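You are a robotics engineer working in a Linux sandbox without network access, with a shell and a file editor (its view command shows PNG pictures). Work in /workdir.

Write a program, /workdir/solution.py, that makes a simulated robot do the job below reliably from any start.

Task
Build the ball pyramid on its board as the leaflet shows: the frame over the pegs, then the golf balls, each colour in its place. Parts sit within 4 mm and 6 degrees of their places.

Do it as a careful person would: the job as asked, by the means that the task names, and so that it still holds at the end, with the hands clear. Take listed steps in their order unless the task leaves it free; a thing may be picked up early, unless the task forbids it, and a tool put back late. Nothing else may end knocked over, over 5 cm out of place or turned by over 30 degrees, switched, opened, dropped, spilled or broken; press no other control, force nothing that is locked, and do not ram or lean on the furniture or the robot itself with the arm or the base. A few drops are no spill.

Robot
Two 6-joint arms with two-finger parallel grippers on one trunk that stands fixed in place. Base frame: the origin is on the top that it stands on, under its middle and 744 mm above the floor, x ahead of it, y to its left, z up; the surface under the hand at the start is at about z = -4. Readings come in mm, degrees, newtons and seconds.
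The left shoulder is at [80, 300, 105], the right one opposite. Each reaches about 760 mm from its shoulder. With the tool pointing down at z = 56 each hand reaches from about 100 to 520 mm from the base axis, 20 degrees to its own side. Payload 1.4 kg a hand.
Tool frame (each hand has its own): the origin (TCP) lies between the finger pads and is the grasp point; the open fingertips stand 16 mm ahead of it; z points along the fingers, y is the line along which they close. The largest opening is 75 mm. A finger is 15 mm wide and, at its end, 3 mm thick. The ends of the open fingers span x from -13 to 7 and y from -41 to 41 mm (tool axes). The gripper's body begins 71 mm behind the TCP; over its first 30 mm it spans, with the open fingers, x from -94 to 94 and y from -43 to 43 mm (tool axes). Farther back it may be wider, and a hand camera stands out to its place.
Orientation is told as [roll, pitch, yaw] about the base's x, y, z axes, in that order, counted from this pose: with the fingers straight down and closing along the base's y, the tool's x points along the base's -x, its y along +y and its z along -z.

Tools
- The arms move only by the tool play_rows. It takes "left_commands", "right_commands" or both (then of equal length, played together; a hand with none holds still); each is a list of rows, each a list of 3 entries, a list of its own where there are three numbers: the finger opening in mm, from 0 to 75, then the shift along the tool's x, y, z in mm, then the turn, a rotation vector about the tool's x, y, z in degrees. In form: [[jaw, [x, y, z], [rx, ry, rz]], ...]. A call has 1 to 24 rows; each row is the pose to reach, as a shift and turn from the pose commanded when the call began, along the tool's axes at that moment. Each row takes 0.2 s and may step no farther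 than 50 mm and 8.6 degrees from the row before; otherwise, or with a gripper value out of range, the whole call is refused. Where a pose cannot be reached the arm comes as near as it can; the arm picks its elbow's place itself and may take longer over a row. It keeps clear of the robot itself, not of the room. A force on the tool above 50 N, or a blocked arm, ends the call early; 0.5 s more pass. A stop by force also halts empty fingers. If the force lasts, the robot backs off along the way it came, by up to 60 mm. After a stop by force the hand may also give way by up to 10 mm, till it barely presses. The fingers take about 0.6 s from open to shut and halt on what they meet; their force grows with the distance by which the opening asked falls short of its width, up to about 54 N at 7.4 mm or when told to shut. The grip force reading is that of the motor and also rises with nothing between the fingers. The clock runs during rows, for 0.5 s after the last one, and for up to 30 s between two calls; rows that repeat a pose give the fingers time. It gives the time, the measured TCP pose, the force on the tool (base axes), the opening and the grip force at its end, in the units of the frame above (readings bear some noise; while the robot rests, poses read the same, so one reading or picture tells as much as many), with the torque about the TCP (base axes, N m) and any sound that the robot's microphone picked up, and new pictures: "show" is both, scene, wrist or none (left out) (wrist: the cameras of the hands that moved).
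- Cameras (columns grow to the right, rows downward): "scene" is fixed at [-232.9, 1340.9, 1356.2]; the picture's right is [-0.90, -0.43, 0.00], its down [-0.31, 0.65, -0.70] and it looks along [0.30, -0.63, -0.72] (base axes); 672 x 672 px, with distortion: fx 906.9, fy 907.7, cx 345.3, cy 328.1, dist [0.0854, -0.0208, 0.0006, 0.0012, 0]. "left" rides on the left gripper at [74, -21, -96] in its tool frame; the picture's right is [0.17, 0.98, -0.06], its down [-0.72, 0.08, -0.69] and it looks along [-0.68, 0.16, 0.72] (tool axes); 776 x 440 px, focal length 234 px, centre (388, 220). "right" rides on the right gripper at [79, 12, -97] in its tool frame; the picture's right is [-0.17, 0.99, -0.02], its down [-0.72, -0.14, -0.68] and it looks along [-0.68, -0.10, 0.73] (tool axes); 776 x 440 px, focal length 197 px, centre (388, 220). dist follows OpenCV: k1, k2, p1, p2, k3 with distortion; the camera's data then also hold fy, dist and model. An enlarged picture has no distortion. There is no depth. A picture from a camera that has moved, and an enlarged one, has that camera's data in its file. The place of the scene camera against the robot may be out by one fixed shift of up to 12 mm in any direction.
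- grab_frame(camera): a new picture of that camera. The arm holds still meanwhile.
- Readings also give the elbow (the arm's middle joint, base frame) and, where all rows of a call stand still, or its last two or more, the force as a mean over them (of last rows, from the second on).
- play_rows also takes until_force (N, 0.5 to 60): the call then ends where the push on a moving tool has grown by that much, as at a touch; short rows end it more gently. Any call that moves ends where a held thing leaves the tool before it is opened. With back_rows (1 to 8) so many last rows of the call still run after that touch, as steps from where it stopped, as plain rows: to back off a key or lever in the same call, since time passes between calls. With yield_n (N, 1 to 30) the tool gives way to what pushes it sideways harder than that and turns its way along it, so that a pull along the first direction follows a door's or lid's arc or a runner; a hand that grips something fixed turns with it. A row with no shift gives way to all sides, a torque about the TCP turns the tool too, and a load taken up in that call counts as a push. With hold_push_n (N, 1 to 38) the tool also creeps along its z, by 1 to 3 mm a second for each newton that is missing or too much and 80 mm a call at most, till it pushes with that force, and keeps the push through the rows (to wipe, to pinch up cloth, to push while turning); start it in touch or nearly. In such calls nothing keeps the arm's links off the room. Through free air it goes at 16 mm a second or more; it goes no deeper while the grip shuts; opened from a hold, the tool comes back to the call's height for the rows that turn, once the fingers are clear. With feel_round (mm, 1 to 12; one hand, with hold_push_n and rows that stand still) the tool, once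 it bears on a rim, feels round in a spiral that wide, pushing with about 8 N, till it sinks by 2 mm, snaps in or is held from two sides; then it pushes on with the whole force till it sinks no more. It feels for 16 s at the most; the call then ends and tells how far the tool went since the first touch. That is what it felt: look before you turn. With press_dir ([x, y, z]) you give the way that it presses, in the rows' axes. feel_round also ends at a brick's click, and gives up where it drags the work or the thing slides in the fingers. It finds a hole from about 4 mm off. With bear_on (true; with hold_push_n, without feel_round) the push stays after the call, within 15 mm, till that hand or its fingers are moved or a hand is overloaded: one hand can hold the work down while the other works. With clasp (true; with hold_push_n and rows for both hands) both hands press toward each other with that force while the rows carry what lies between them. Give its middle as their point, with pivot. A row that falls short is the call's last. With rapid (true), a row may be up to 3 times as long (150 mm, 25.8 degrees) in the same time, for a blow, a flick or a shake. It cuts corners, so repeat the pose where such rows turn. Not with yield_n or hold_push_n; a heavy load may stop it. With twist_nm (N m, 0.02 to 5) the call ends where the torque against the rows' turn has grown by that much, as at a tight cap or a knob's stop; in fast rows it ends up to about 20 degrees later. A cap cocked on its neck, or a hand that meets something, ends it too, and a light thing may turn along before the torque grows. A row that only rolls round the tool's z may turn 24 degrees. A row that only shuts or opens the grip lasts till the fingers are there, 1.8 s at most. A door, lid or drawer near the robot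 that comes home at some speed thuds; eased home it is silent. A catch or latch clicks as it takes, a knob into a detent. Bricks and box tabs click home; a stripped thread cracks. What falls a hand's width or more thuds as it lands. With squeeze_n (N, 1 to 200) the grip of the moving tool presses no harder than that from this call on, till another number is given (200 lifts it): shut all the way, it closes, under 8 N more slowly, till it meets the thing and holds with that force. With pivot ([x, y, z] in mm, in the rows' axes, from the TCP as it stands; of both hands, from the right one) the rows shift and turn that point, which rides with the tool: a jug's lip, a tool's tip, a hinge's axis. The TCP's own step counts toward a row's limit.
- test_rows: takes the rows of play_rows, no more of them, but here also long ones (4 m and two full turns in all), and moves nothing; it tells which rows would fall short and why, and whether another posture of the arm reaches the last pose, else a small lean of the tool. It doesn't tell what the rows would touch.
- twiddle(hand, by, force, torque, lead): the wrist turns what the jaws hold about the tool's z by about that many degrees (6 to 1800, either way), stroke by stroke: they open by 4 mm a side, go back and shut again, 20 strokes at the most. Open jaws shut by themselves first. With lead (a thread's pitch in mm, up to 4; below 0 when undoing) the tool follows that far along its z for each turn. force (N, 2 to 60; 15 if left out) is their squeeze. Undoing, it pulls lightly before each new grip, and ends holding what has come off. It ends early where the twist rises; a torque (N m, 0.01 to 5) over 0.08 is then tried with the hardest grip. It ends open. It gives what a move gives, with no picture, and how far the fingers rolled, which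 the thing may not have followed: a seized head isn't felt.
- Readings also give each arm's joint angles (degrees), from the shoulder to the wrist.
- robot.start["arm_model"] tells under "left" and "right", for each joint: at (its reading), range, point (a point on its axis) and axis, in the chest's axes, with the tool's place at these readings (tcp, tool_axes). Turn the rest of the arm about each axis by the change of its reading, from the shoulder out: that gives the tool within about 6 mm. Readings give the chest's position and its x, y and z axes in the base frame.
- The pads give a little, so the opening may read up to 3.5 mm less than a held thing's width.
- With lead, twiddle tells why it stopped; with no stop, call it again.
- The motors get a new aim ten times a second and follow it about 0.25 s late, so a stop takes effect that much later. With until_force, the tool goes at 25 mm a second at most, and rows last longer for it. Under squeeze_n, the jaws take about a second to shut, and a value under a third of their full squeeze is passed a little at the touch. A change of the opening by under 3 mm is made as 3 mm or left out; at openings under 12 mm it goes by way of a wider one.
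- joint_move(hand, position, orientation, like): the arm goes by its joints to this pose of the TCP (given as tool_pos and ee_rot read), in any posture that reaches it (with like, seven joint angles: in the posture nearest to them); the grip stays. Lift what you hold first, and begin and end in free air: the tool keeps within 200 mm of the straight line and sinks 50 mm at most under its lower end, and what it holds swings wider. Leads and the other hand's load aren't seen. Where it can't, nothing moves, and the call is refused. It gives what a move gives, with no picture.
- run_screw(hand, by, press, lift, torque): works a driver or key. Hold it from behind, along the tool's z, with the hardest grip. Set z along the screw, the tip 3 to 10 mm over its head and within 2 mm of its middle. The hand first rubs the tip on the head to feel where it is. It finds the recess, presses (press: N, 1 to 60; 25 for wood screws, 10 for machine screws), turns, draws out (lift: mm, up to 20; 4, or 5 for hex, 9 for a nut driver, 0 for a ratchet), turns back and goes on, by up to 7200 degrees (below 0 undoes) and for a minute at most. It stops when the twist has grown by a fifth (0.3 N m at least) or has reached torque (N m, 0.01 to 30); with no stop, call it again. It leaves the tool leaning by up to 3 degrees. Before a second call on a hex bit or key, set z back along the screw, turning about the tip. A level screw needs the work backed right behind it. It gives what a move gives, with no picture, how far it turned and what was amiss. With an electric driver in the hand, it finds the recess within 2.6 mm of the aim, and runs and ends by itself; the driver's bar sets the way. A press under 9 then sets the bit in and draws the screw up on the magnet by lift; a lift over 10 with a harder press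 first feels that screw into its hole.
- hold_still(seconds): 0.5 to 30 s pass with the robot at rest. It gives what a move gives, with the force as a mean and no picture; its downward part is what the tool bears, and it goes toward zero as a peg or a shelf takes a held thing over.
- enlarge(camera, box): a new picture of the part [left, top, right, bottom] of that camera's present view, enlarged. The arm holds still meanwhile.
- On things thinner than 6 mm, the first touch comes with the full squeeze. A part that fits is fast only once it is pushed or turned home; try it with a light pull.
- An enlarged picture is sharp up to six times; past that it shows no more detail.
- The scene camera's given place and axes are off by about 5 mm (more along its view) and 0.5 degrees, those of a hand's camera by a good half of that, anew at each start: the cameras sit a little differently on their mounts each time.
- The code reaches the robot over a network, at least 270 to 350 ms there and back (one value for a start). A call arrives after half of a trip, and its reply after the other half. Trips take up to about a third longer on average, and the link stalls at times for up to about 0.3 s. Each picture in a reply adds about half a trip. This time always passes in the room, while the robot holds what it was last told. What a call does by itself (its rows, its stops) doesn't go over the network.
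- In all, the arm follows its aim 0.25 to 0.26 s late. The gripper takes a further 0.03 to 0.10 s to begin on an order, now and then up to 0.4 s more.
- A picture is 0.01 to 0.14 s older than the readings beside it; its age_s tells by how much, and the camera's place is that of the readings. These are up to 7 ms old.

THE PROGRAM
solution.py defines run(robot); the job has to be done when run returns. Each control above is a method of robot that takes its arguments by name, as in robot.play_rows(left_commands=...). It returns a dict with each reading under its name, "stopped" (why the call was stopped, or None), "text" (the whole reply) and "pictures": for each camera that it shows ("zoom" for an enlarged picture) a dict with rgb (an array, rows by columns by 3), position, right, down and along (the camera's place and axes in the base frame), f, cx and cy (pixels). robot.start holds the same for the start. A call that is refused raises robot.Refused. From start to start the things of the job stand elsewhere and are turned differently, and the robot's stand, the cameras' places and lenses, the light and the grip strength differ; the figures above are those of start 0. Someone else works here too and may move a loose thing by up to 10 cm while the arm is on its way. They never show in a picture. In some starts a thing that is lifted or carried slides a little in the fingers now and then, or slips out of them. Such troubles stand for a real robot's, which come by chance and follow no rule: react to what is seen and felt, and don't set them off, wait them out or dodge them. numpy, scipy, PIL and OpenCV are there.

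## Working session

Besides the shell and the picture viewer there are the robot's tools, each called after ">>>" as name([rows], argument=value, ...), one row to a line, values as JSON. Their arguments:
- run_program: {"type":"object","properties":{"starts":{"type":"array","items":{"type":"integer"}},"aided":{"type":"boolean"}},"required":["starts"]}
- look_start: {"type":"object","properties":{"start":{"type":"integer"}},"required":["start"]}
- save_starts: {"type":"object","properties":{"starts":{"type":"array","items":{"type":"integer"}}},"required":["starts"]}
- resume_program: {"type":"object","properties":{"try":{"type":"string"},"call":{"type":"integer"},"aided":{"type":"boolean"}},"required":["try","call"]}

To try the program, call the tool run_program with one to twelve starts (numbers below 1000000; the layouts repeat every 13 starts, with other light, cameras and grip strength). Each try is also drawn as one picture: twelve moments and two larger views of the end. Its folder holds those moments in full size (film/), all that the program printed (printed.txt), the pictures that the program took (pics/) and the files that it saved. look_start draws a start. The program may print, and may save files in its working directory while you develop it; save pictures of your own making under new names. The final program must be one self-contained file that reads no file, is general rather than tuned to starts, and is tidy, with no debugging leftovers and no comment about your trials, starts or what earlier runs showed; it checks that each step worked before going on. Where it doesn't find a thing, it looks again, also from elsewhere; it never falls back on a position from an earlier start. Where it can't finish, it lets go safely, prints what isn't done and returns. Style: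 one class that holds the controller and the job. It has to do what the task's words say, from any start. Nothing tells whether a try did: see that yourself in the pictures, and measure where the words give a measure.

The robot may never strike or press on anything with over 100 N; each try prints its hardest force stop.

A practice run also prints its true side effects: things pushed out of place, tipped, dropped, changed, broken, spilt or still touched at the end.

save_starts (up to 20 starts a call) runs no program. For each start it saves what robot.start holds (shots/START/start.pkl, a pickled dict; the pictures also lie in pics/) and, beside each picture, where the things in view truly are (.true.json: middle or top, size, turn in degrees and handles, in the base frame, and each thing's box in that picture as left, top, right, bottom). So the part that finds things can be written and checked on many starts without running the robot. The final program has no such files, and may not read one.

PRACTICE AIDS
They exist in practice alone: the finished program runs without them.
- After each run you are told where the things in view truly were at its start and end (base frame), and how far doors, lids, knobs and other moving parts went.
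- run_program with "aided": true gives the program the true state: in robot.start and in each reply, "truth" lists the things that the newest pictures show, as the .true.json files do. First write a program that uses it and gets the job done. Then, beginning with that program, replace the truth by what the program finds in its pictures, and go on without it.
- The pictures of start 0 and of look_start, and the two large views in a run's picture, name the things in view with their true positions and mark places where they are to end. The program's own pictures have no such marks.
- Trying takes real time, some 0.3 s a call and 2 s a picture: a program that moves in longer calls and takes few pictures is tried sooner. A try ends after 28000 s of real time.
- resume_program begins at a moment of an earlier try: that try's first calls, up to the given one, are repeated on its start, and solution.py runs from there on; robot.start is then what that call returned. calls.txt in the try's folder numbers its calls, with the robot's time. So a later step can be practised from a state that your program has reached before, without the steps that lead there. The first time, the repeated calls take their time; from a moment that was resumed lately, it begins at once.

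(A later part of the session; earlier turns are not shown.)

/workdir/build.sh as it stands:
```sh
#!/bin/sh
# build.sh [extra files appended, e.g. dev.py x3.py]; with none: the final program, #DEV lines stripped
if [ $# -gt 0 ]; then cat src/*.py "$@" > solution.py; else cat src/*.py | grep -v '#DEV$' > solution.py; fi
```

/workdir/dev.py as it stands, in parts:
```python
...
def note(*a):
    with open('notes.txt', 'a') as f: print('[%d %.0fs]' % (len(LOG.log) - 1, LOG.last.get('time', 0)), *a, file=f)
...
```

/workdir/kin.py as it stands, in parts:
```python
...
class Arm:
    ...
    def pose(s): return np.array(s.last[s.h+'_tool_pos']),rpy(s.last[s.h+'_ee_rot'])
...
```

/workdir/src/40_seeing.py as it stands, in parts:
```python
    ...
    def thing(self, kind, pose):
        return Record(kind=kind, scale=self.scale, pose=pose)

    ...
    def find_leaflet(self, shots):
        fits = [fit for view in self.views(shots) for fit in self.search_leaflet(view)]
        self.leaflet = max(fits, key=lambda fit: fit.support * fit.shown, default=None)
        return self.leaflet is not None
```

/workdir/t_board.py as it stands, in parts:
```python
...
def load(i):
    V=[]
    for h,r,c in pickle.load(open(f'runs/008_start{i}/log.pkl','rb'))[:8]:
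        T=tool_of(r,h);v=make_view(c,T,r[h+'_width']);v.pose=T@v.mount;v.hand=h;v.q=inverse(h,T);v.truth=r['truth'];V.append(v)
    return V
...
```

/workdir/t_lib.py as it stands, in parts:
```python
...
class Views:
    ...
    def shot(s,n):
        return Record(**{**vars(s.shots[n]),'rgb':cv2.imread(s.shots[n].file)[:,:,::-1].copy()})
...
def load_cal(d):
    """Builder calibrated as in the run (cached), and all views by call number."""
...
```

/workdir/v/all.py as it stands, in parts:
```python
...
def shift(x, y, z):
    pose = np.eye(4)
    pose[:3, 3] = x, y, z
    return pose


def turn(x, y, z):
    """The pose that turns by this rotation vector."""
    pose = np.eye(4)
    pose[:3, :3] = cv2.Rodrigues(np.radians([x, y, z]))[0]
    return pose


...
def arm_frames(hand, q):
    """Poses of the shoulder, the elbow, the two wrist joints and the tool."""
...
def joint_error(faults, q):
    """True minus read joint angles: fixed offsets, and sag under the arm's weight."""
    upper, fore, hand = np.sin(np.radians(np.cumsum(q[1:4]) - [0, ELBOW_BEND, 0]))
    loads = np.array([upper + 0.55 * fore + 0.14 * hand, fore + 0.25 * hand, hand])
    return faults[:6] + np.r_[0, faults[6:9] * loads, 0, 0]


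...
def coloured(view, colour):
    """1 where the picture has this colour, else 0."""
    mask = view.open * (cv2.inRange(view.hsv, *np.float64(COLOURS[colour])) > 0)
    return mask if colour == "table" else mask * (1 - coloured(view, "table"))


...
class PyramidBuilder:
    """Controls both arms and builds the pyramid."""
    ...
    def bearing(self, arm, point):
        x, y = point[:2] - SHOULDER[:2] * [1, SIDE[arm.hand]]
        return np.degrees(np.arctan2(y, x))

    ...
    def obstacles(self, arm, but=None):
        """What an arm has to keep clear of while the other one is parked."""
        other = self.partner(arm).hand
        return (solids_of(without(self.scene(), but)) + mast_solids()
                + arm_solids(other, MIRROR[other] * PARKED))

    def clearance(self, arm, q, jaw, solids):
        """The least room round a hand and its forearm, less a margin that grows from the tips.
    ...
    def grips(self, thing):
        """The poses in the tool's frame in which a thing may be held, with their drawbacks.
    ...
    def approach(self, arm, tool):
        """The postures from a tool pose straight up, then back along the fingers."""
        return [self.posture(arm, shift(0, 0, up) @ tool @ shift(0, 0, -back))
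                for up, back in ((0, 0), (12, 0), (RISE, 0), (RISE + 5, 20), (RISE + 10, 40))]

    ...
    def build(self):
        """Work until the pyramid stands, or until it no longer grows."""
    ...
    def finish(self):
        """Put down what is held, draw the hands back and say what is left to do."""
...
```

>>> run_program(starts=[70,71,72,73,74,75,76,77,78])

```text
start 70: the program ran to its end; ended at 924 s after 374 calls; force stops 0; side effects: none; picture: runs/016_start70/film.png
truly, at the start (base frame, mm): pyramid board middle [257.0, 302.0, 17.0], turned -101.0 degrees; dark rail middle [306.0, 450.0, 4.0], turned -14.0 degrees; light rail middle [300.0, 106.0, 4.0], turned -25.0 degrees; dark rail middle [330.0, 495.0, 4.0], turned -11.0 degrees; light rail middle [253.0, 47.0, 4.0], turned -5.0 degrees; orange golf ball middle [453.0, 712.0, 18.0], turned -127.0 degrees; white golf ball middle [508.0, -65.0, 18.0], turned 8.0 degrees; orange golf ball middle [322.0, 735.0, 18.0], turned 9.0 degrees; white golf ball middle [395.0, -173.0, 18.0], turned 6.0 degrees; white golf ball middle [90.0, 499.0, 18.0], turned 51.0 degrees; white golf ball middle [245.0, -177.0, 18.0], turned -177.0 degrees; orange golf ball middle [529.0, 517.0, 18.0], turned 104.0 degrees; white golf ball middle [95.0, 16.0, 18.0], turned -169.0 degrees; orange golf ball middle [454.0, 283.0, 18.0], turned -34.0 degrees; yellow golf ball middle [242.0, 587.0, 23.0], turned -133.0 degrees; yellow golf ball middle [50.0, -95.0, 18.0], turned 41.0 degrees
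truly, at the end (base frame, mm): pyramid board middle [257.0, 302.0, 17.0], turned -101.0 degrees; dark rail middle [286.0, 392.0, 27.0], turned -11.0 degrees; light rail middle [184.0, 318.0, 27.0], turned 79.0 degrees; dark rail middle [249.0, 209.0, 27.0], turned -11.0 degrees; light rail middle [352.0, 284.0, 27.0], turned -101.0 degrees; orange golf ball middle [324.0, 337.0, 34.0], turned -145.0 degrees; white golf ball middle [259.0, 254.0, 34.0], turned 86.0 degrees; orange golf ball middle [305.0, 245.0, 34.0], turned -159.0 degrees; white golf ball middle [268.0, 300.0, 34.0], turned 64.0 degrees; white golf ball middle [222.0, 310.0, 34.0], turned -86.0 degrees; white golf ball middle [314.0, 291.0, 34.0], turned -109.0 degrees; orange golf ball middle [212.0, 263.0, 34.0], turned -53.0 degrees; orange golf ball middle [231.0, 356.0, 34.0], turned 90.0 degrees; yellow golf ball middle [249.0, 328.0, 63.0], turned -110.0 degrees; yellow golf ball middle [286.0, 272.0, 63.0], turned 150.0 degrees; yellow golf ball middle [240.0, 282.0, 63.0], turned 178.0 degrees
The pyramid is built.

start 71: the program ran to its end; ended at 929 s after 370 calls; force stops 0; side effects: none; picture: runs/016_start71/film.png
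truly, at the start (base frame, mm): pyramid board middle [303.0, -251.0, 13.0], turned -177.0 degrees; dark rail middle [335.0, -116.0, 2.0], turned 3.0 degrees; light rail middle [428.0, -412.0, 2.0], turned 15.0 degrees; dark rail middle [353.0, -26.0, 2.0], turned 7.0 degrees; light rail middle [293.0, -495.0, 2.0], turned 11.0 degrees; orange golf ball middle [109.0, -156.0, 14.0], turned -120.0 degrees; white golf ball middle [347.0, -554.0, 19.0], turned -54.0 degrees; orange golf ball middle [555.0, 123.0, 14.0], turned -13.0 degrees; white golf ball middle [567.0, -627.0, 14.0], turned -38.0 degrees; white golf ball middle [495.0, -187.0, 14.0], turned -157.0 degrees; white golf ball middle [290.0, -568.0, 19.0], turned 49.0 degrees; orange golf ball middle [106.0, 179.0, 14.0], turned 36.0 degrees; white golf ball middle [155.0, -421.0, 14.0], turned -13.0 degrees; orange golf ball middle [529.0, -473.0, 14.0], turned -137.0 degrees; yellow golf ball middle [162.0, -24.0, 14.0], turned 89.0 degrees; yellow golf ball middle [156.0, -698.0, 14.0], turned 64.0 degrees
truly, at the end (base frame, mm): pyramid board middle [303.0, -251.0, 13.0], turned -177.0 degrees; dark rail middle [390.0, -258.0, 22.0], turned 93.0 degrees; light rail middle [300.0, -182.0, 23.0], turned 3.0 degrees; dark rail middle [218.0, -265.0, 22.0], turned 93.0 degrees; light rail middle [307.0, -341.0, 23.0], turned 3.0 degrees; orange golf ball middle [262.0, -307.0, 29.0], turned 148.0 degrees; white golf ball middle [347.0, -260.0, 29.0], turned -13.0 degrees; orange golf ball middle [258.0, -220.0, 29.0], turned -35.0 degrees; white golf ball middle [304.0, -261.0, 29.0], turned 0.0 degrees; white golf ball middle [306.0, -305.0, 29.0], turned 107.0 degrees; white golf ball middle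 [260.0, -263.0, 29.0], turned 73.0 degrees; orange golf ball middle [345.0, -216.0, 29.0], turned -53.0 degrees; white golf ball middle [302.0, -218.0, 29.0], turned 157.0 degrees; orange golf ball middle [349.0, -303.0, 29.0], turned -114.0 degrees; yellow golf ball middle [281.0, -241.0, 55.0], turned -133.0 degrees; yellow golf ball middle [283.0, -284.0, 55.0], turned -89.0 degrees
The pyramid is built.

start 72: the program ran to its end; ended at 925 s after 375 calls; force stops 0; side effects: none; picture: runs/016_start72/film.png
truly, at the start (base frame, mm): pyramid board middle [255.0, 229.0, 16.0], turned -88.0 degrees; dark rail middle [343.0, 383.0, 3.0], turned -13.0 degrees; light rail middle [270.0, 82.0, 3.0], turned -3.0 degrees; dark rail middle [285.0, 445.0, 3.0], turned -3.0 degrees; light rail middle [260.0, 11.0, 3.0], turned -4.0 degrees; orange golf ball middle [116.0, 429.0, 17.0], turned -5.0 degrees; white golf ball middle [323.0, -300.0, 17.0], turned 134.0 degrees; orange golf ball middle [380.0, 697.0, 17.0], turned 152.0 degrees; white golf ball middle [555.0, -56.0, 17.0], turned -167.0 degrees; white golf ball middle [116.0, 651.0, 17.0], turned -24.0 degrees; white golf ball middle [246.0, -90.0, 22.0], turned -95.0 degrees; orange golf ball middle [207.0, 678.0, 17.0], turned 12.0 degrees; white golf ball middle [99.0, 3.0, 17.0], turned 27.0 degrees; orange golf ball middle [468.0, 13.0, 17.0], turned -38.0 degrees; yellow golf ball middle [573.0, 572.0, 17.0], turned -163.0 degrees; yellow golf ball middle [65.0, -105.0, 17.0], turned 155.0 degrees
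truly, at the end (base frame, mm): pyramid board middle [255.0, 229.0, 16.0], turned -88.0 degrees; dark rail middle [263.0, 324.0, 26.0], turned 2.0 degrees; light rail middle [179.0, 225.0, 26.0], turned -88.0 degrees; dark rail middle [270.0, 135.0, 26.0], turned 2.0 degrees; light rail middle [353.0, 233.0, 26.0], turned -88.0 degrees; orange golf ball middle [220.0, 179.0, 34.0], turned -169.0 degrees; white golf ball middle [266.0, 229.0, 34.0], turned -155.0 degrees; orange golf ball middle [316.0, 183.0, 34.0], turned 115.0 degrees; white golf ball middle [268.0, 181.0, 34.0], turned -122.0 degrees; white golf ball middle [314.0, 231.0, 34.0], turned -120.0 degrees; white golf ball middle [218.0, 227.0, 34.0], turned -31.0 degrees; orange golf ball middle [312.0, 279.0, 34.0], turned -18.0 degrees; white golf ball middle [264.0, 277.0, 34.0], turned 134.0 degrees; orange golf ball middle [216.0, 275.0, 34.0], turned 39.0 degrees; yellow golf ball middle [289.0, 254.0, 63.0], turned 163.0 degrees; yellow golf ball middle [241.0, 252.0, 63.0], turned -106.0 degrees
The pyramid is built.

start 73: the program ran to its end; ended at 1436 s after 505 calls; force stops 0; side effects: none; picture: runs/016_start73/film.png
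truly, at the start (base frame, mm): pyramid board middle [282.0, -275.0, 11.0], turned -99.0 degrees; dark rail middle [295.0, -101.0, -2.0], turned -16.0 degrees; light rail middle [184.0, -430.0, -2.0], turned 171.0 degrees; dark rail middle [129.0, 135.0, -2.0], turned 75.0 degrees; light rail middle [314.0, -489.0, -2.0], turned -4.0 degrees; orange golf ball middle [411.0, 162.0, 12.0], turned -8.0 degrees; white golf ball middle [321.0, -569.0, 17.0], turned -171.0 degrees; orange golf ball middle [43.0, -105.0, 12.0], turned 175.0 degrees; white golf ball middle [292.0, -741.0, 12.0], turned 9.0 degrees; white golf ball middle [313.0, 174.0, 12.0], turned 155.0 degrees; white golf ball middle [137.0, -508.0, 12.0], turned 172.0 degrees; orange golf ball middle [306.0, -37.0, 12.0], turned -42.0 degrees; white golf ball middle [518.0, -671.0, 12.0], turned -147.0 degrees; orange golf ball middle [448.0, -320.0, 12.0], turned 11.0 degrees; yellow golf ball middle [477.0, -83.0, 12.0], turned 109.0 degrees; yellow golf ball middle [35.0, -505.0, 12.0], turned -157.0 degrees
truly, at the end (base frame, mm): pyramid board middle [282.0, -275.0, 11.0], turned -99.0 degrees; dark rail middle [279.0, -367.0, 20.0], turned -9.0 degrees; light rail middle [376.0, -290.0, 20.0], turned -99.0 degrees; dark rail middle [306.0, -187.0, 20.0], turned -9.0 degrees; light rail middle [210.0, -264.0, 20.0], turned -99.0 degrees; orange golf ball middle [345.0, -238.0, 28.0], turned -29.0 degrees; white golf ball middle [300.0, -231.0, 28.0], turned -71.0 degrees; orange golf ball middle [332.0, -329.0, 28.0], turned 66.0 degrees; white golf ball middle [293.0, -277.0, 28.0], turned 116.0 degrees; white golf ball middle [247.0, -270.0, 28.0], turned 87.0 degrees; white golf ball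 middle [286.0, -322.0, 28.0], turned 167.0 degrees; orange golf ball middle [240.0, -315.0, 28.0], turned -139.0 degrees; white golf ball middle [338.0, -283.0, 28.0], turned -103.0 degrees; orange golf ball middle [254.0, -224.0, 28.0], turned 149.0 degrees; yellow golf ball middle [273.0, -250.0, 55.0], turned 163.0 degrees; yellow golf ball middle [267.0, -296.0, 55.0], turned -61.0 degrees
The pyramid is built.

start 74: the program ran to its end; ended at 993 s after 377 calls; force stops 0; side effects: none; picture: runs/016_start74/film.png
truly, at the start (base frame, mm): pyramid board middle [236.0, -200.0, 17.0], turned -88.0 degrees; dark rail middle [233.0, -56.0, 4.0], turned -6.0 degrees; light rail middle [248.0, -373.0, 4.0], turned 4.0 degrees; dark rail middle [227.0, -2.0, 4.0], turned -9.0 degrees; light rail middle [290.0, -417.0, 4.0], turned 2.0 degrees; orange golf ball middle [68.0, 138.0, 17.0], turned 50.0 degrees; white golf ball middle [425.0, -266.0, 17.0], turned 153.0 degrees; orange golf ball middle [241.0, 298.0, 17.0], turned -104.0 degrees; white golf ball middle [549.0, -447.0, 17.0], turned -1.0 degrees; white golf ball middle [-1.0, -185.0, 17.0], turned 55.0 degrees; white golf ball middle [100.0, -533.0, 17.0], turned -91.0 degrees; orange golf ball middle [528.0, 142.0, 17.0], turned -125.0 degrees; white golf ball middle [431.0, -399.0, 17.0], turned -80.0 degrees; orange golf ball middle [339.0, -649.0, 17.0], turned -62.0 degrees; yellow golf ball middle [391.0, -4.0, 17.0], turned -51.0 degrees; yellow golf ball middle [209.0, -669.0, 17.0], turned 20.0 degrees
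truly, at the end (base frame, mm): pyramid board middle [236.0, -200.0, 17.0], turned -88.0 degrees; dark rail middle [249.0, -289.0, 26.0], turned -178.0 degrees; light rail middle [329.0, -197.0, 26.0], turned 92.0 degrees; dark rail middle [243.0, -110.0, 26.0], turned -178.0 degrees; light rail middle [164.0, -202.0, 26.0], turned 92.0 degrees; orange golf ball middle [200.0, -155.0, 33.0], turned 80.0 degrees; white golf ball middle [248.0, -245.0, 33.0], turned 81.0 degrees; orange golf ball middle [290.0, -152.0, 33.0], turned -156.0 degrees; white golf ball middle [247.0, -199.0, 33.0], turned 83.0 degrees; white golf ball middle [245.0, -154.0, 33.0], turned -56.0 degrees; white golf ball middle [292.0, -198.0, 33.0], turned -3.0 degrees; orange golf ball middle [203.0, -246.0, 33.0], turned 163.0 degrees; white golf ball middle [201.0, -201.0, 33.0], turned -58.0 degrees; orange golf ball middle [294.0, -243.0, 33.0], turned -49.0 degrees; yellow golf ball middle [270.0, -221.0, 60.0], turned -86.0 degrees; yellow golf ball middle [225.0, -223.0, 60.0], turned 87.0 degrees
The pyramid is built.

start 75: the program ran to its end; ended at 1256 s after 472 calls; force stops 0; side effects: none; picture: runs/016_start75/film.png
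truly, at the start (base frame, mm): pyramid board middle [275.0, 206.0, 17.0], turned -83.0 degrees; dark rail middle [326.0, 44.0, 5.0], turned -23.0 degrees; light rail middle [273.0, 357.0, 5.0], turned -8.0 degrees; dark rail middle [281.0, 402.0, 5.0], turned -10.0 degrees; light rail middle [313.0, -35.0, 5.0], turned -11.0 degrees; orange golf ball middle [330.0, 653.0, 18.0], turned 153.0 degrees; white golf ball middle [92.0, -11.0, 18.0], turned -139.0 degrees; orange golf ball middle [470.0, 384.0, 18.0], turned 156.0 degrees; white golf ball middle [494.0, -263.0, 18.0], turned 97.0 degrees; white golf ball middle [485.0, 265.0, 18.0], turned -157.0 degrees; white golf ball middle [527.0, -68.0, 18.0], turned -9.0 degrees; orange golf ball middle [511.0, 655.0, 18.0], turned 149.0 degrees; white golf ball middle [543.0, -133.0, 18.0], turned -76.0 degrees; orange golf ball middle [296.0, -246.0, 18.0], turned -161.0 degrees; yellow golf ball middle [39.0, -126.0, 18.0], turned 15.0 degrees; yellow golf ball middle [563.0, 463.0, 18.0], turned 69.0 degrees
truly, at the end (base frame, mm): pyramid board middle [275.0, 206.0, 17.0], turned -83.0 degrees; dark rail middle [295.0, 123.0, 26.0], turned 7.0 degrees; light rail middle [363.0, 217.0, 26.0], turned -83.0 degrees; dark rail middle [275.0, 292.0, 26.0], turned 7.0 degrees; light rail middle [207.0, 198.0, 26.0], turned -83.0 degrees; orange golf ball middle [237.0, 245.0, 33.0], turned -168.0 degrees; white golf ball middle [242.0, 202.0, 33.0], turned -140.0 degrees; white golf ball middle [290.0, 164.0, 33.0], turned 116.0 degrees; orange golf ball middle [333.0, 169.0, 33.0], turned 76.0 degrees; orange golf ball middle [247.0, 159.0, 33.0], turned -123.0 degrees; yellow golf ball middle [261.0,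 226.0, 59.0], turned -76.0 degrees; yellow golf ball middle [266.0, 183.0, 59.0], turned -35.0 degrees; yellow golf ball middle [309.0, 188.0, 59.0], turned 143.0 degrees; pink golf ball middle [285.0, 207.0, 84.0], turned -141.0 degrees; ball holder middle [358.0, 534.0, 3.0], turned -77.0 degrees; ball holder middle [300.0, -138.0, 3.0], turned -107.0 degrees
The pyramid is built.

start 76: the program ran to its end; ended at 2156 s after 791 calls; force stops 0; side effects: none; picture: runs/016_start76/film.png
truly, at the start (base frame, mm): pyramid board middle [342.0, -273.0, 16.0], turned -90.0 degrees; dark rail middle [327.0, -95.0, 4.0], turned 12.0 degrees; light rail middle [367.0, -419.0, 4.0], turned 9.0 degrees; dark rail middle [323.0, -21.0, 4.0], turned 7.0 degrees; light rail middle [361.0, -463.0, 4.0], turned 7.0 degrees; orange golf ball middle [254.0, 252.0, 16.0], turned 49.0 degrees; white golf ball middle [512.0, -241.0, 16.0], turned 115.0 degrees; orange golf ball middle [266.0, 186.0, 16.0], turned -90.0 degrees; white golf ball middle [162.0, -453.0, 16.0], turned 94.0 degrees; white golf ball middle [178.0, -89.0, 16.0], turned -169.0 degrees; white golf ball middle [98.0, -447.0, 16.0], turned 66.0 degrees; orange golf ball middle [501.0, -16.0, 16.0], turned -173.0 degrees; white golf ball middle [331.0, -612.0, 21.0], turned -96.0 degrees; orange golf ball middle [528.0, -349.0, 16.0], turned 149.0 degrees; yellow golf ball middle [609.0, 56.0, 16.0], turned 12.0 degrees; yellow golf ball middle [654.0, -633.0, 16.0], turned -119.0 degrees
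truly, at the end (base frame, mm): pyramid board middle [342.0, -273.0, 16.0], turned -90.0 degrees; dark rail middle [351.0, -189.0, 24.0], turned 0.0 degrees; light rail middle [274.0, -274.0, 24.0], turned 90.0 degrees; dark rail middle [353.0, -358.0, 24.0], turned 0.0 degrees; light rail middle [430.0, -273.0, 24.0], turned 90.0 degrees; orange golf ball middle [395.0, -230.0, 31.0], turned 17.0 degrees; white golf ball middle [352.0, -316.0, 31.0], turned 36.0 degrees; orange golf ball middle [395.0, -316.0, 31.0], turned 165.0 degrees; white golf ball middle [309.0, -274.0, 31.0], turned 178.0 degrees; white golf ball middle [352.0, -230.0, 31.0], turned -163.0 degrees; white golf ball middle [395.0, -273.0, 31.0], turned 179.0 degrees; orange golf ball middle [309.0, -316.0, 31.0], turned 127.0 degrees; white golf ball middle [352.0, -273.0, 31.0], turned -45.0 degrees; orange golf ball middle [309.0, -231.0, 31.0], turned -158.0 degrees; yellow golf ball middle [330.0, -252.0, 57.0], turned -58.0 degrees; yellow golf ball middle [654.0, -633.0, 16.0], turned -119.0 degrees
Not in place: yellow ball, pink ball

start 77: the program ran to its end; ended at 918 s after 366 calls; force stops 0; side effects: none; picture: runs/016_start77/film.png
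truly, at the start (base frame, mm): pyramid board middle [263.0, 290.0, 14.0], turned -82.0 degrees; dark rail middle [241.0, 449.0, 2.0], turned -5.0 degrees; light rail middle [228.0, 100.0, 2.0], turned 175.0 degrees; dark rail middle [283.0, 485.0, 2.0], turned -7.0 degrees; light rail middle [249.0, 30.0, 2.0], turned 7.0 degrees; orange golf ball middle [94.0, 429.0, 15.0], turned -20.0 degrees; white golf ball middle [317.0, -34.0, 20.0], turned -3.0 degrees; orange golf ball middle [27.0, 705.0, 15.0], turned 171.0 degrees; white golf ball middle [441.0, 158.0, 15.0], turned -163.0 degrees; white golf ball middle [436.0, 440.0, 15.0], turned -14.0 degrees; white golf ball middle [146.0, -123.0, 15.0], turned 13.0 degrees; orange golf ball middle [556.0, 573.0, 15.0], turned 94.0 degrees; white golf ball middle [476.0, -195.0, 15.0], turned -157.0 degrees; orange golf ball middle [464.0, 74.0, 15.0], turned -130.0 degrees; yellow golf ball middle [468.0, 530.0, 15.0], turned -68.0 degrees; yellow golf ball middle [314.0, -222.0, 15.0], turned 145.0 degrees
truly, at the end (base frame, mm): pyramid board middle [263.0, 290.0, 14.0], turned -82.0 degrees; dark rail middle [262.0, 380.0, 23.0], turned 8.0 degrees; light rail middle [355.0, 302.0, 23.0], turned 98.0 degrees; dark rail middle [285.0, 203.0, 23.0], turned 8.0 degrees; light rail middle [192.0, 280.0, 23.0], turned -82.0 degrees; orange golf ball middle [235.0, 240.0, 30.0], turned 109.0 degrees; white golf ball middle [229.0, 285.0, 30.0], turned 63.0 degrees; orange golf ball middle [325.0, 253.0, 30.0], turned 42.0 degrees; white golf ball middle [268.0, 336.0, 30.0], turned -65.0 degrees; white golf ball middle [280.0, 247.0, 30.0], turned -103.0 degrees; white golf ball middle [319.0, 298.0, 30.0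], turned 91.0 degrees; orange golf ball middle [313.0, 342.0, 30.0], turned 124.0 degrees; white golf ball middle [274.0, 291.0, 30.0], turned -73.0 degrees; orange golf ball middle [223.0, 330.0, 30.0], turned -52.0 degrees; yellow golf ball middle [248.0, 311.0, 58.0], turned -49.0 degrees; yellow golf ball middle [293.0, 317.0, 58.0], turned -135.0 degrees
The pyramid is built.

start 78: the program ran to its end; ended at 1203 s after 437 calls; force stops 0; side effects: none; picture: runs/016_start78/film.png
truly, at the start (base frame, mm): pyramid board middle [297.0, 189.0, 16.0], turned 169.0 degrees; dark rail middle [469.0, 142.0, 4.0], turned -84.0 degrees; light rail middle [345.0, 0.0, 4.0], turned 1.0 degrees; dark rail middle [311.0, -52.0, 4.0], turned 170.0 degrees; light rail middle [292.0, 371.0, 4.0], turned 160.0 degrees; orange golf ball middle [566.0, 547.0, 17.0], turned -34.0 degrees; white golf ball middle [179.0, -296.0, 17.0], turned -164.0 degrees; orange golf ball middle [494.0, 323.0, 17.0], turned 51.0 degrees; white golf ball middle [250.0, -288.0, 17.0], turned -90.0 degrees; white golf ball middle [368.0, 518.0, 22.0], turned 168.0 degrees; white golf ball middle [260.0, -199.0, 22.0], turned -177.0 degrees; orange golf ball middle [227.0, 660.0, 17.0], turned 69.0 degrees; white golf ball middle [268.0, -124.0, 22.0], turned -33.0 degrees; orange golf ball middle [520.0, -112.0, 17.0], turned 112.0 degrees; yellow golf ball middle [500.0, 639.0, 17.0], turned -20.0 degrees; yellow golf ball middle [133.0, -62.0, 17.0], turned 30.0 degrees
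truly, at the end (base frame, mm): pyramid board middle [297.0, 189.0, 16.0], turned 169.0 degrees; dark rail middle [206.0, 195.0, 25.0], turned 79.0 degrees; light rail middle [310.0, 260.0, 26.0], turned -11.0 degrees; dark rail middle [383.0, 161.0, 25.0], turned 79.0 degrees; light rail middle [278.0, 96.0, 26.0], turned 169.0 degrees; orange golf ball middle [348.0, 214.0, 33.0], turned -16.0 degrees; white golf ball middle [295.0, 178.0, 33.0], turned -67.0 degrees; orange golf ball middle [258.0, 232.0, 33.0], turned 95.0 degrees; white golf ball middle [286.0, 133.0, 33.0], turned -18.0 degrees; white golf ball middle [340.0, 169.0, 33.0], turned 131.0 degrees; white golf ball middle [249.0, 187.0, 33.0], turned -138.0 degrees; orange golf ball middle [331.0, 124.0, 33.0], turned -56.0 degrees; white golf ball middle [303.0, 223.0, 33.0], turned -14.0 degrees; orange golf ball middle [241.0, 142.0, 33.0], turned -120.0 degrees; yellow golf ball middle [321.0, 196.0, 60.0], turned -22.0 degrees; yellow golf ball middle [313.0, 151.0, 60.0], turned 54.0 degrees
The pyramid is built.
```

```bash
cd /workdir; ls runs/016_start76; sed -n '330,380p' runs/016_start76/calls.txt | cut -c1-160; ls runs/016_start76/pics | head -8; cat runs/016_start76/pics/$(ls runs/016_start76/pics | grep json | sed -n 5p)
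```

```text
calls.txt
film
film.png
pics
printed.txt
solution.py
330 816.9 s play_rows
331 817.9 s play_rows
332 820.0 s play_rows
333 821.5 s play_rows
334 823.5 s play_rows
335 824.5 s play_rows
336 834.2 s play_rows
337 838.6 s play_rows
338 843.0 s play_rows
339 844.0 s play_rows
340 846.6 s play_rows
341 847.6 s play_rows
342 850.1 s play_rows
343 851.1 s play_rows
344 853.7 s play_rows
345 854.6 s play_rows
346 857.2 s play_rows
347 858.3 s play_rows
348 862.3 s play_rows
349 866.8 s play_rows
350 871.1 s play_rows
351 872.1 s play_rows
352 874.7 s play_rows
353 875.7 s play_rows
354 878.3 s play_rows
355 879.2 s play_rows
356 881.8 s play_rows
357 882.8 s play_rows
358 885.4 s play_rows
359 886.4 s play_rows
360 894.2 s play_rows
361 895.2 s play_rows
362 900.6 s play_rows
363 904.8 s play_rows
364 905.8 s play_rows
365 919.7 s play_rows
366 924.8 s play_rows
367 930.0 s play_rows
368 931.0 s play_rows
369 933.6 s play_rows
370 934.6 s play_rows
371 937.1 s play_rows
372 938.1 s play_rows
373 940.7 s play_rows
374 941.7 s play_rows
375 944.3 s play_rows
376 945.3 s play_rows
377 950.3 s play_rows
378 955.3 s play_rows
379 960.3 s play_rows
380 961.3 s play_rows
000_left.json
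000_left.png
000_right.json
000_right.png
000_scene.json
000_scene.png
005_left.json
005_left.png
{"position": [333.4, 196.3, 404.0], "right": [0.461, -0.8459, 0.2683], "down": [-0.8822, -0.4041, 0.2419], "along": [-0.0962, -0.3482, -0.9325], "f": 232.2, "cx": 388.0, "cy": 220.0, "age_s": 0.033}
```

View /workdir/runs/016_start76/film.png

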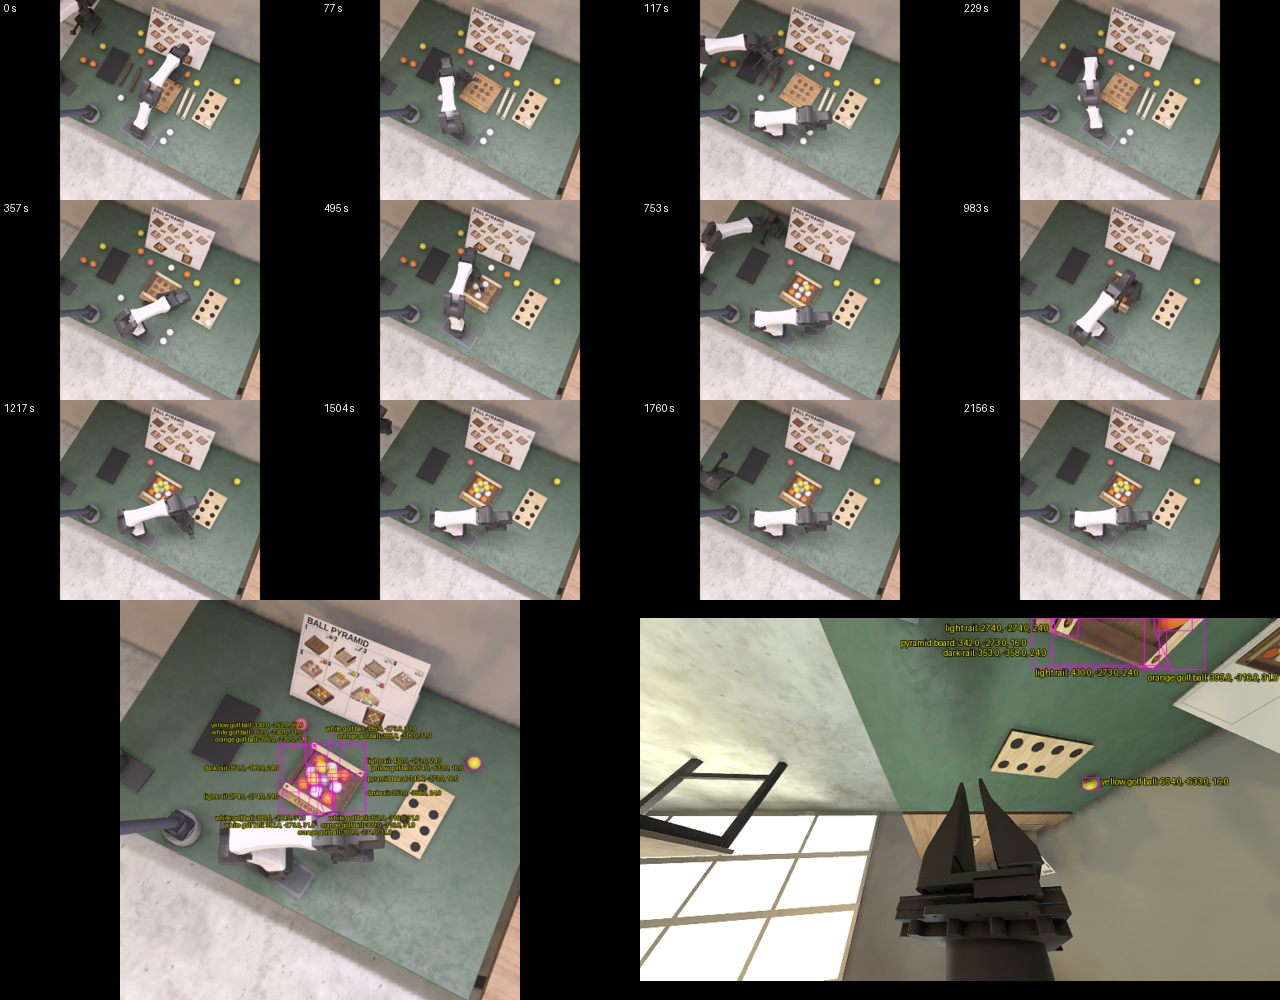

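```bash
cd /workdir && cat > x3.py <<'E'
def main(robot):
    global PATIENCE
    PATIENCE = 8
    b = PyramidBuilder(robot)
    b.build()
    b.finish()
    note('END', [(t.kind, t.pose[:3, 3].round()) for t in b.loose])
E
./build.sh dev.py x3.py
```

```text
(no output)
```

>>> run_program(starts=[76,73,75,78], aided=true)

```text
start 76: the program ran to its end; ended at 1476 s after 559 calls; force stops 0; side effects: none; picture: runs/017_start76/film.png
truly, at the start (base frame, mm): pyramid board middle [342.0, -273.0, 16.0], turned -90.0 degrees; dark rail middle [327.0, -95.0, 4.0], turned 12.0 degrees; light rail middle [367.0, -419.0, 4.0], turned 9.0 degrees; dark rail middle [323.0, -21.0, 4.0], turned 7.0 degrees; light rail middle [361.0, -463.0, 4.0], turned 7.0 degrees; orange golf ball middle [254.0, 252.0, 16.0], turned 49.0 degrees; white golf ball middle [512.0, -241.0, 16.0], turned 115.0 degrees; orange golf ball middle [266.0, 186.0, 16.0], turned -90.0 degrees; white golf ball middle [162.0, -453.0, 16.0], turned 94.0 degrees; white golf ball middle [178.0, -89.0, 16.0], turned -169.0 degrees; white golf ball middle [98.0, -447.0, 16.0], turned 66.0 degrees; orange golf ball middle [501.0, -16.0, 16.0], turned -173.0 degrees; white golf ball middle [331.0, -612.0, 21.0], turned -96.0 degrees; orange golf ball middle [528.0, -349.0, 16.0], turned 149.0 degrees; yellow golf ball middle [609.0, 56.0, 16.0], turned 12.0 degrees; yellow golf ball middle [654.0, -633.0, 16.0], turned -119.0 degrees
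truly, at the end (base frame, mm): pyramid board middle [342.0, -273.0, 16.0], turned -90.0 degrees; dark rail middle [351.0, -189.0, 24.0], turned 0.0 degrees; light rail middle [274.0, -274.0, 24.0], turned 90.0 degrees; dark rail middle [352.0, -358.0, 24.0], turned 0.0 degrees; light rail middle [430.0, -273.0, 24.0], turned 90.0 degrees; orange golf ball middle [395.0, -230.0, 31.0], turned 16.0 degrees; white golf ball middle [352.0, -316.0, 31.0], turned 32.0 degrees; orange golf ball middle [395.0, -316.0, 31.0], turned 168.0 degrees; white golf ball middle [309.0, -274.0, 31.0], turned -176.0 degrees; white golf ball middle [352.0, -230.0, 31.0], turned -156.0 degrees; white golf ball middle [395.0, -273.0, 31.0], turned 170.0 degrees; orange golf ball middle [309.0, -316.0, 31.0], turned 113.0 degrees; white golf ball middle [352.0, -273.0, 31.0], turned -42.0 degrees; orange golf ball middle [309.0, -231.0, 31.0], turned -138.0 degrees; yellow golf ball middle [330.0, -252.0, 57.0], turned -61.0 degrees; yellow golf ball middle [654.0, -633.0, 16.0], turned -119.0 degrees
Not in place: yellow ball, pink ball

start 73: the program ran to its end; ended at 945 s after 375 calls; force stops 0; side effects: none; picture: runs/017_start73/film.png
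truly, at the start (base frame, mm): pyramid board middle [282.0, -275.0, 11.0], turned -99.0 degrees; dark rail middle [295.0, -101.0, -2.0], turned -16.0 degrees; light rail middle [184.0, -430.0, -2.0], turned 171.0 degrees; dark rail middle [129.0, 135.0, -2.0], turned 75.0 degrees; light rail middle [314.0, -489.0, -2.0], turned -4.0 degrees; orange golf ball middle [411.0, 162.0, 12.0], turned -8.0 degrees; white golf ball middle [321.0, -569.0, 17.0], turned -171.0 degrees; orange golf ball middle [43.0, -105.0, 12.0], turned 175.0 degrees; white golf ball middle [292.0, -741.0, 12.0], turned 9.0 degrees; white golf ball middle [313.0, 174.0, 12.0], turned 155.0 degrees; white golf ball middle [137.0, -508.0, 12.0], turned 172.0 degrees; orange golf ball middle [306.0, -37.0, 12.0], turned -42.0 degrees; white golf ball middle [518.0, -671.0, 12.0], turned -147.0 degrees; orange golf ball middle [448.0, -320.0, 12.0], turned 11.0 degrees; yellow golf ball middle [477.0, -83.0, 12.0], turned 109.0 degrees; yellow golf ball middle [35.0, -505.0, 12.0], turned -157.0 degrees
truly, at the end (base frame, mm): pyramid board middle [282.0, -275.0, 11.0], turned -99.0 degrees; dark rail middle [279.0, -367.0, 20.0], turned -9.0 degrees; light rail middle [210.0, -264.0, 20.0], turned -99.0 degrees; dark rail middle [306.0, -187.0, 20.0], turned -9.0 degrees; light rail middle [376.0, -290.0, 20.0], turned 81.0 degrees; orange golf ball middle [345.0, -238.0, 28.0], turned -31.0 degrees; white golf ball middle [300.0, -231.0, 28.0], turned -71.0 degrees; orange golf ball middle [332.0, -329.0, 28.0], turned 67.0 degrees; white golf ball middle [293.0, -277.0, 28.0], turned 116.0 degrees; white golf ball middle [247.0, -270.0, 28.0], turned 90.0 degrees; white golf ball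 middle [286.0, -322.0, 28.0], turned 169.0 degrees; orange golf ball middle [240.0, -315.0, 28.0], turned -139.0 degrees; white golf ball middle [338.0, -284.0, 28.0], turned -99.0 degrees; orange golf ball middle [254.0, -224.0, 28.0], turned 139.0 degrees; yellow golf ball middle [273.0, -250.0, 55.0], turned 158.0 degrees; yellow golf ball middle [266.0, -296.0, 55.0], turned -49.0 degrees
The pyramid is built.

start 75: the program ran to its end; ended at 1227 s after 462 calls; force stops 0; side effects: none; picture: runs/017_start75/film.png
truly, at the start (base frame, mm): pyramid board middle [275.0, 206.0, 17.0], turned -83.0 degrees; dark rail middle [326.0, 44.0, 5.0], turned -23.0 degrees; light rail middle [273.0, 357.0, 5.0], turned -8.0 degrees; dark rail middle [281.0, 402.0, 5.0], turned -10.0 degrees; light rail middle [313.0, -35.0, 5.0], turned -11.0 degrees; orange golf ball middle [330.0, 653.0, 18.0], turned 153.0 degrees; white golf ball middle [92.0, -11.0, 18.0], turned -139.0 degrees; orange golf ball middle [470.0, 384.0, 18.0], turned 156.0 degrees; white golf ball middle [494.0, -263.0, 18.0], turned 97.0 degrees; white golf ball middle [485.0, 265.0, 18.0], turned -157.0 degrees; white golf ball middle [527.0, -68.0, 18.0], turned -9.0 degrees; orange golf ball middle [511.0, 655.0, 18.0], turned 149.0 degrees; white golf ball middle [543.0, -133.0, 18.0], turned -76.0 degrees; orange golf ball middle [296.0, -246.0, 18.0], turned -161.0 degrees; yellow golf ball middle [39.0, -126.0, 18.0], turned 15.0 degrees; yellow golf ball middle [563.0, 463.0, 18.0], turned 69.0 degrees
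truly, at the end (base frame, mm): pyramid board middle [275.0, 206.0, 17.0], turned -83.0 degrees; dark rail middle [295.0, 123.0, 26.0], turned 7.0 degrees; light rail middle [363.0, 217.0, 26.0], turned -83.0 degrees; dark rail middle [275.0, 292.0, 26.0], turned 7.0 degrees; light rail middle [207.0, 199.0, 26.0], turned -83.0 degrees; orange golf ball middle [237.0, 245.0, 33.0], turned 149.0 degrees; white golf ball middle [328.0, 212.0, 33.0], turned -30.0 degrees; orange golf ball middle [247.0, 159.0, 33.0], turned 16.0 degrees; white golf ball middle [285.0, 207.0, 33.0], turned 161.0 degrees; white golf ball middle [242.0, 202.0, 33.0], turned -144.0 degrees; white golf ball middle [290.0, 164.0, 33.0], turned 116.0 degrees; orange golf ball middle [333.0, 169.0, 33.0], turned 76.0 degrees; white golf ball middle [280.0, 250.0, 33.0], turned 3.0 degrees; orange golf ball middle [323.0, 255.0, 33.0], turned -19.0 degrees; yellow golf ball middle [304.0, 231.0, 59.0], turned 104.0 degrees; yellow golf ball middle [309.0, 188.0, 59.0], turned 29.0 degrees
The pyramid is built.

start 78: the program ran to its end; ended at 1007 s after 380 calls; force stops 0; side effects: none; picture: runs/017_start78/film.png
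truly, at the start (base frame, mm): pyramid board middle [297.0, 189.0, 16.0], turned 169.0 degrees; dark rail middle [469.0, 142.0, 4.0], turned -84.0 degrees; light rail middle [345.0, 0.0, 4.0], turned 1.0 degrees; dark rail middle [311.0, -52.0, 4.0], turned 170.0 degrees; light rail middle [292.0, 371.0, 4.0], turned 160.0 degrees; orange golf ball middle [566.0, 547.0, 17.0], turned -34.0 degrees; white golf ball middle [179.0, -296.0, 17.0], turned -164.0 degrees; orange golf ball middle [494.0, 323.0, 17.0], turned 51.0 degrees; white golf ball middle [250.0, -288.0, 17.0], turned -90.0 degrees; white golf ball middle [368.0, 518.0, 22.0], turned 168.0 degrees; white golf ball middle [260.0, -199.0, 22.0], turned -177.0 degrees; orange golf ball middle [227.0, 660.0, 17.0], turned 69.0 degrees; white golf ball middle [268.0, -124.0, 22.0], turned -33.0 degrees; orange golf ball middle [520.0, -112.0, 17.0], turned 112.0 degrees; yellow golf ball middle [500.0, 639.0, 17.0], turned -20.0 degrees; yellow golf ball middle [133.0, -62.0, 17.0], turned 30.0 degrees
truly, at the end (base frame, mm): pyramid board middle [297.0, 189.0, 16.0], turned 169.0 degrees; dark rail middle [206.0, 195.0, 25.0], turned -101.0 degrees; light rail middle [278.0, 96.0, 26.0], turned -11.0 degrees; dark rail middle [383.0, 161.0, 25.0], turned 79.0 degrees; light rail middle [310.0, 260.0, 26.0], turned 169.0 degrees; orange golf ball middle [348.0, 214.0, 33.0], turned -26.0 degrees; white golf ball middle [294.0, 178.0, 33.0], turned -64.0 degrees; orange golf ball middle [258.0, 232.0, 33.0], turned 86.0 degrees; white golf ball middle [286.0, 133.0, 33.0], turned -17.0 degrees; white golf ball middle [340.0, 169.0, 33.0], turned 139.0 degrees; white golf ball middle [249.0, 187.0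, 33.0], turned -138.0 degrees; orange golf ball middle [331.0, 124.0, 33.0], turned -56.0 degrees; white golf ball middle [303.0, 223.0, 33.0], turned -8.0 degrees; orange golf ball middle [241.0, 142.0, 33.0], turned 162.0 degrees; yellow golf ball middle [321.0, 196.0, 60.0], turned -29.0 degrees; yellow golf ball middle [313.0, 151.0, 60.0], turned 51.0 degrees
The pyramid is built.
```

```bash
cd /workdir && cat > ev.sh <<'E'
#!/bin/sh
# ev.sh run-prefix : the notable lines of each start
for d in runs/$1*; do echo "== $d"; grep "FAILED\|SEARCH\|DROPPED\|JUDGED\|found\|scene\|LOST\|STOPPED\|NO ROUTE\|REFUSED\|END\|Error" $d/notes.txt | sed 's/array(//g;s/np.float64//g;s/  */ /g' | cut -c1-150 | head -${2:-14}; done
E
chmod +x ev.sh; ./ev.sh 017; grep STEP runs/017_start75/notes.txt | sed 's/array(//g;s/np.float64//g;s/  */ /g'
```

```text
== runs/017_start73
[52 160s] scene ddlloooopwwwwwyyyyy [0, 0, 0, 0] scale 1.006 table -8.6 1.5
[375 945s] END []
== runs/017_start75
[52 163s] scene ddlloooopwwwwwyyyy [0, 0, 0, 0] scale 0.944 table -2.8 1.5
[122 351s] PLACE FAILED
[134 381s] JUDGED light False [-5.1 2.2 2.6]
[154 425s] SEARCH
[181 492s] found loooopwwwwwyyyy
[266 710s] PICK FAILED
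[367 964s] NO ROUTE [-44.12 1.93 105.09 82.78 -3.22 -80.96] [-84.99 21.31 85.31 59.83 -4.23 69.56]
[367 964s] PICK FAILED
[462 1227s] END []
== runs/017_start76
[50 148s] scene ddlloooopwwwwwyyyy [0, 0, 0, 0] scale 0.932 table -2.9 2.0
[330 808s] SEARCH
[359 889s] found py
[359 889s] SEARCH
[388 974s] found py
[388 974s] SEARCH
[416 1055s] found py
[416 1055s] SEARCH
[444 1137s] found opy
[444 1137s] SEARCH
[472 1217s] found opy
[472 1217s] SEARCH
[501 1302s] found opy
[501 1302s] SEARCH
== runs/017_start78
[51 159s] scene ddlloooopwwwwwyyyy [0, 0, 0, 0] scale 1.002 table -4.0 1.8
[94 288s] PICK FAILED
[380 1007s] END []
[52 163s] STEP ('dark', 'left', [279.43, 400.95, 4.67]), 0, [274.83, 289.86, 25.01]), 1.8)
[69 229s] STEP ('dark', 'left', [326.36, 42.64, 4.88]), 0, [294.53, 121.6 , 25.73]), 1.8)
[90 282s] STEP ('light', 'left', [311.39, -37.95, 5.12]), 0, [206.5 , 195.75, 25.14]), 2.7)
[109 320s] STEP ('light', 'left', [272.09, 355.03, 5.09]), 0, [363.05, 215.09, 25.71]), 1.7)
[136 388s] STEP ('light', 'left', [428.63, 238.01, 5.53]), 0, [362.77, 214.93, 25.85]), 1.8)
[154 425s] STEP None
[181 492s] STEP ('light', 'left', [198.27, 194.87, 28.49]), 0, [208.55, 195.79, 26.61]), 2.8)
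[204 560s] STEP ('white', 'right', [ 495.87, -265.15, 17.82]), 0, [285.89, 206.22, 32.75]), 3.3)
[222 601s] STEP ('white', 'right', [ 541.58, -131.27, 18.92]), 0, [277.47, 248.13, 32.63]), 3.8)
[243 647s] STEP ('white', 'right', [527.53, -67.62, 18.9 ]), 0, [288.31, 162.28, 32.83]), 4.4)
[260 689s] STEP ('white', 'left', [ 91.41, -13.52, 18.11]), 0, [326.52, 210.24, 33.38]), 3.0)
[267 711s] STEP ('white', 'left', [ 90.43, -13.34, 20.29]), 0, [326.52, 210.24, 33.38]), 4.0)
[282 746s] STEP ('white', 'left', [484.79, 265.2 , 18.51]), 0, [241.69, 199.55, 32.93]), 3.2)
[300 780s] STEP ('orange', 'left', [515.35, 661.76, 16.27]), 0, [332.35, 166.7 , 33.38]), 8.4)
[317 828s] STEP ('orange', 'left', [ 296.54, -251.12, 18.4 ]), 0, [322.31, 253.18, 33.1 ]), 9.5)
[334 882s] STEP ('orange', 'left', [329.27, 656.93, 17.69]), 0, [236.44, 242.89, 33.48]), 9.0)
[351 925s] STEP ('orange', 'left', [469.29, 384.92, 17.18]), 0, [246.59, 157.14, 33.85]), 9.0)
[367 964s] STEP ('yellow', 'left', [ 38.36, -133.24, 19.2 ]), 0, [303.51, 230.34, 59.88]), 4.6)
[368 976s] STEP ('yellow', 'right', [ 38.36, -133.24, 19.2 ]), 0, [308.76, 187.32, 59.85]), 4.6)
[385 1027s] STEP ('yellow', 'left', [563.4 , 465.93, 16.83]), 0, [261.9 , 222.85, 59.05]), 4.6)
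[404 1075s] STEP ('yellow', 'left', [ 337.85, -114.34, 23.79]), 0, [266.32, 182.43, 59.52]), 9.3)
[420 1123s] STEP ('yellow', 'left', [163.82, 450.5 , 17.49]), 0, [303.13, 229.18, 59.21]), 9.8)
[440 1169s] STEP ('pink', 'left', [568.28, 574.8 , 18.11]), 0, [284.62, 204.77, 85.47]), 5.6)
```

```bash
cd /workdir && tail -1 runs/017_start76/notes.txt && cat > v/t5.py <<'E'
from t_lib import *
for d in ('runs/017_start76','runs/015_start63'):
    b,V=load_cal(d);arm=b.arms['right'];print(d,arm.faults)
    b.find_leaflet([V.shot(n) for n in V.calls[:10]])
    t=b.thing('yellow',shift(656,-633,16));grip=b.grips(t)[0][1];solids=b.obstacles(arm,t)
    facing = shift(*t.pose[:3, 3]) @ turn(0, 0, b.bearing(arm, t.pose[:3, 3]))
    for lean in (35,45,53,60,65,70,75):
        row=[]
        for roll in (0,45,90,112):
            tool=facing@turn(0,-lean,0)@turn(0,0,roll)@inv(grip);Q=b.approach(arm,tool)
            fr=[arm_frames('right',q+joint_error(arm.faults,q)) for q in Q]
            row.append('%5.1f %5.1f %3.0f'%(min(map(joint_room,Q)),min(b.clearance(arm,q,56,solids) for q in Q),max(norm((f[2]-f[0])[:3,3]) for f in fr)))
            if roll==0: q0=Q[0]
        print(lean,' | '.join(row),q0)
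E
./py v/t5.py; python3 - <<'E'
import pickle
m=pickle.load(open('/workdir/shots/1/start.pkl','rb'))['arm_model']['right']
print(m)
E
```

```text
[559 1476s] END [('pink', array([ 470., -110.,   17.])), ('yellow', array([ 655., -631.,   16.])), ('orange', array([ 312., -197.,   60.]))]
runs/017_start76 [-0.09 -0.5   0.01  3.13  0.48 -1.25  0.28  0.11  0.22 -0.02 -0.1   0.05 -2.98  1.45 -0.8  -0.14  0.02 -0.06 12.81  0.8  -3.9 ]
35 -24.4 -71.2 516 | -24.4 -71.2 516 | -24.4 -71.2 516 | -20.8 -70.0 516 [-29.72  75.56  13.63  52.52   0.01   1.72]
45 -24.4 -71.2 516 | -24.4 -71.2 516 |  10.2 -30.4 493 |   6.4 -29.6 479 [-29.75  76.82  13.62  41.23   0.1    1.65]
53   6.4 -28.5 498 |  13.6 -25.9 488 |  26.9 -35.7 465 |   6.1 -49.3 453 [-29.77  61.26  49.14  13.28   0.17   1.58]
60  23.4 -87.6 472 |  27.7 -61.1 464 |  27.9 -39.0 445 |   5.7 -85.7 435 [-29.79  56.11  64.14  -3.57   0.22   1.51]
65  31.8 -128.8 456 |  35.0 -100.8 449 |  27.6 -40.4 433 |   5.5 -110.5 424 [-29.8   54.3   71.79 -14.41   0.25   1.45]
70  38.4 -168.7 441 |  40.7 -139.5 435 |  27.3 -42.8 423 |   5.2 -134.2 416 [-29.81  53.58  77.79 -24.69   0.28   1.39]
75  43.6 -207.0 428 |  45.2 -176.8 424 |  27.0 -62.6 416 |   4.9 -156.5 413 [-29.82  53.8   82.45 -34.56   0.3    1.32]
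runs/015_start63 [-0.05 -0.36 -0.01  3.06  0.44 -1.16  0.23  0.16  0.23 -0.29 -0.1  -0.03 -0.25  1.74  0.94 -0.07 -0.12 -0.04 12.88  0.7  -4.47]
35 -24.4 -71.2 516 | -24.4 -71.2 516 | -24.4 -71.2 516 | -21.0 -70.1 516 [-29.75  75.53  13.59  52.65  -0.07   1.69]
45 -24.4 -71.2 516 | -24.4 -71.2 516 |  10.1 -27.9 493 |   6.4 -27.1 479 [-29.78  76.78  13.58  41.36   0.04   1.64]
53   6.3 -22.5 498 |  13.5 -23.4 488 |  26.9 -33.3 465 |   6.1 -46.8 453 [-29.81  61.21  49.1   13.41   0.12   1.58]
60  23.3 -82.0 472 |  27.6 -63.7 464 |  27.9 -36.5 445 |   5.7 -83.3 434 [-29.83  56.06  64.11  -3.44   0.19   1.52]
65  31.7 -123.3 455 |  34.9 -104.1 449 |  27.6 -37.9 432 |   5.5 -108.1 424 [-29.84  54.24  71.77 -14.28   0.23   1.47]
70  38.4 -163.5 441 |  40.7 -143.4 435 |  27.3 -40.4 423 |   5.2 -131.7 416 [-29.86  53.51  77.78 -24.56   0.27   1.41]
75  43.6 -202.1 428 |  45.1 -181.3 424 |  26.9 -60.1 416 |   4.9 -154.0 412 [-29.87  53.73  82.44 -34.44   0.3    1.36]
{'at': [0.43, 25.58, 0.0, 73.5, 82.04, 89.77, 0.49], 'range': [[-148.0, 173.0], [-88.0, 118.0], [0.0, 0.0], [2.0, 175.0], [-88.0, 88.0], [2.0, 178.0], [-118.0, 118.0]], 'point': [[60.0, -300.0, -40.9], [80.0, -299.8, 0.0], [80.0, -299.8, 0.0], [194.0, -299.0, 238.2], [445.4, -297.1, 258.8], [483.4, -296.8, 184.0], [443.2, -296.9, 149.5]], 'axis': [[0.0, 0.0, 1.0], [-0.0076, 1.0, 0.0], [0.0, 0.0, 0.0], [-0.0076, 1.0, 0.0], [-0.0076, 1.0, 0.0], [-0.9998, -0.0076, 0.0195], [-0.0195, 0.0039, -0.9998]], 'slides': [False, False, False, False, False, False, False], 'tcp': [396.7, -296.4, 19.4], 'tool_axes': [[-0.9998, 0.001, 0.0195], [0.0011, 1.0, 0.0039], [-0.0195, 0.0039, -0.9998]]}
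```

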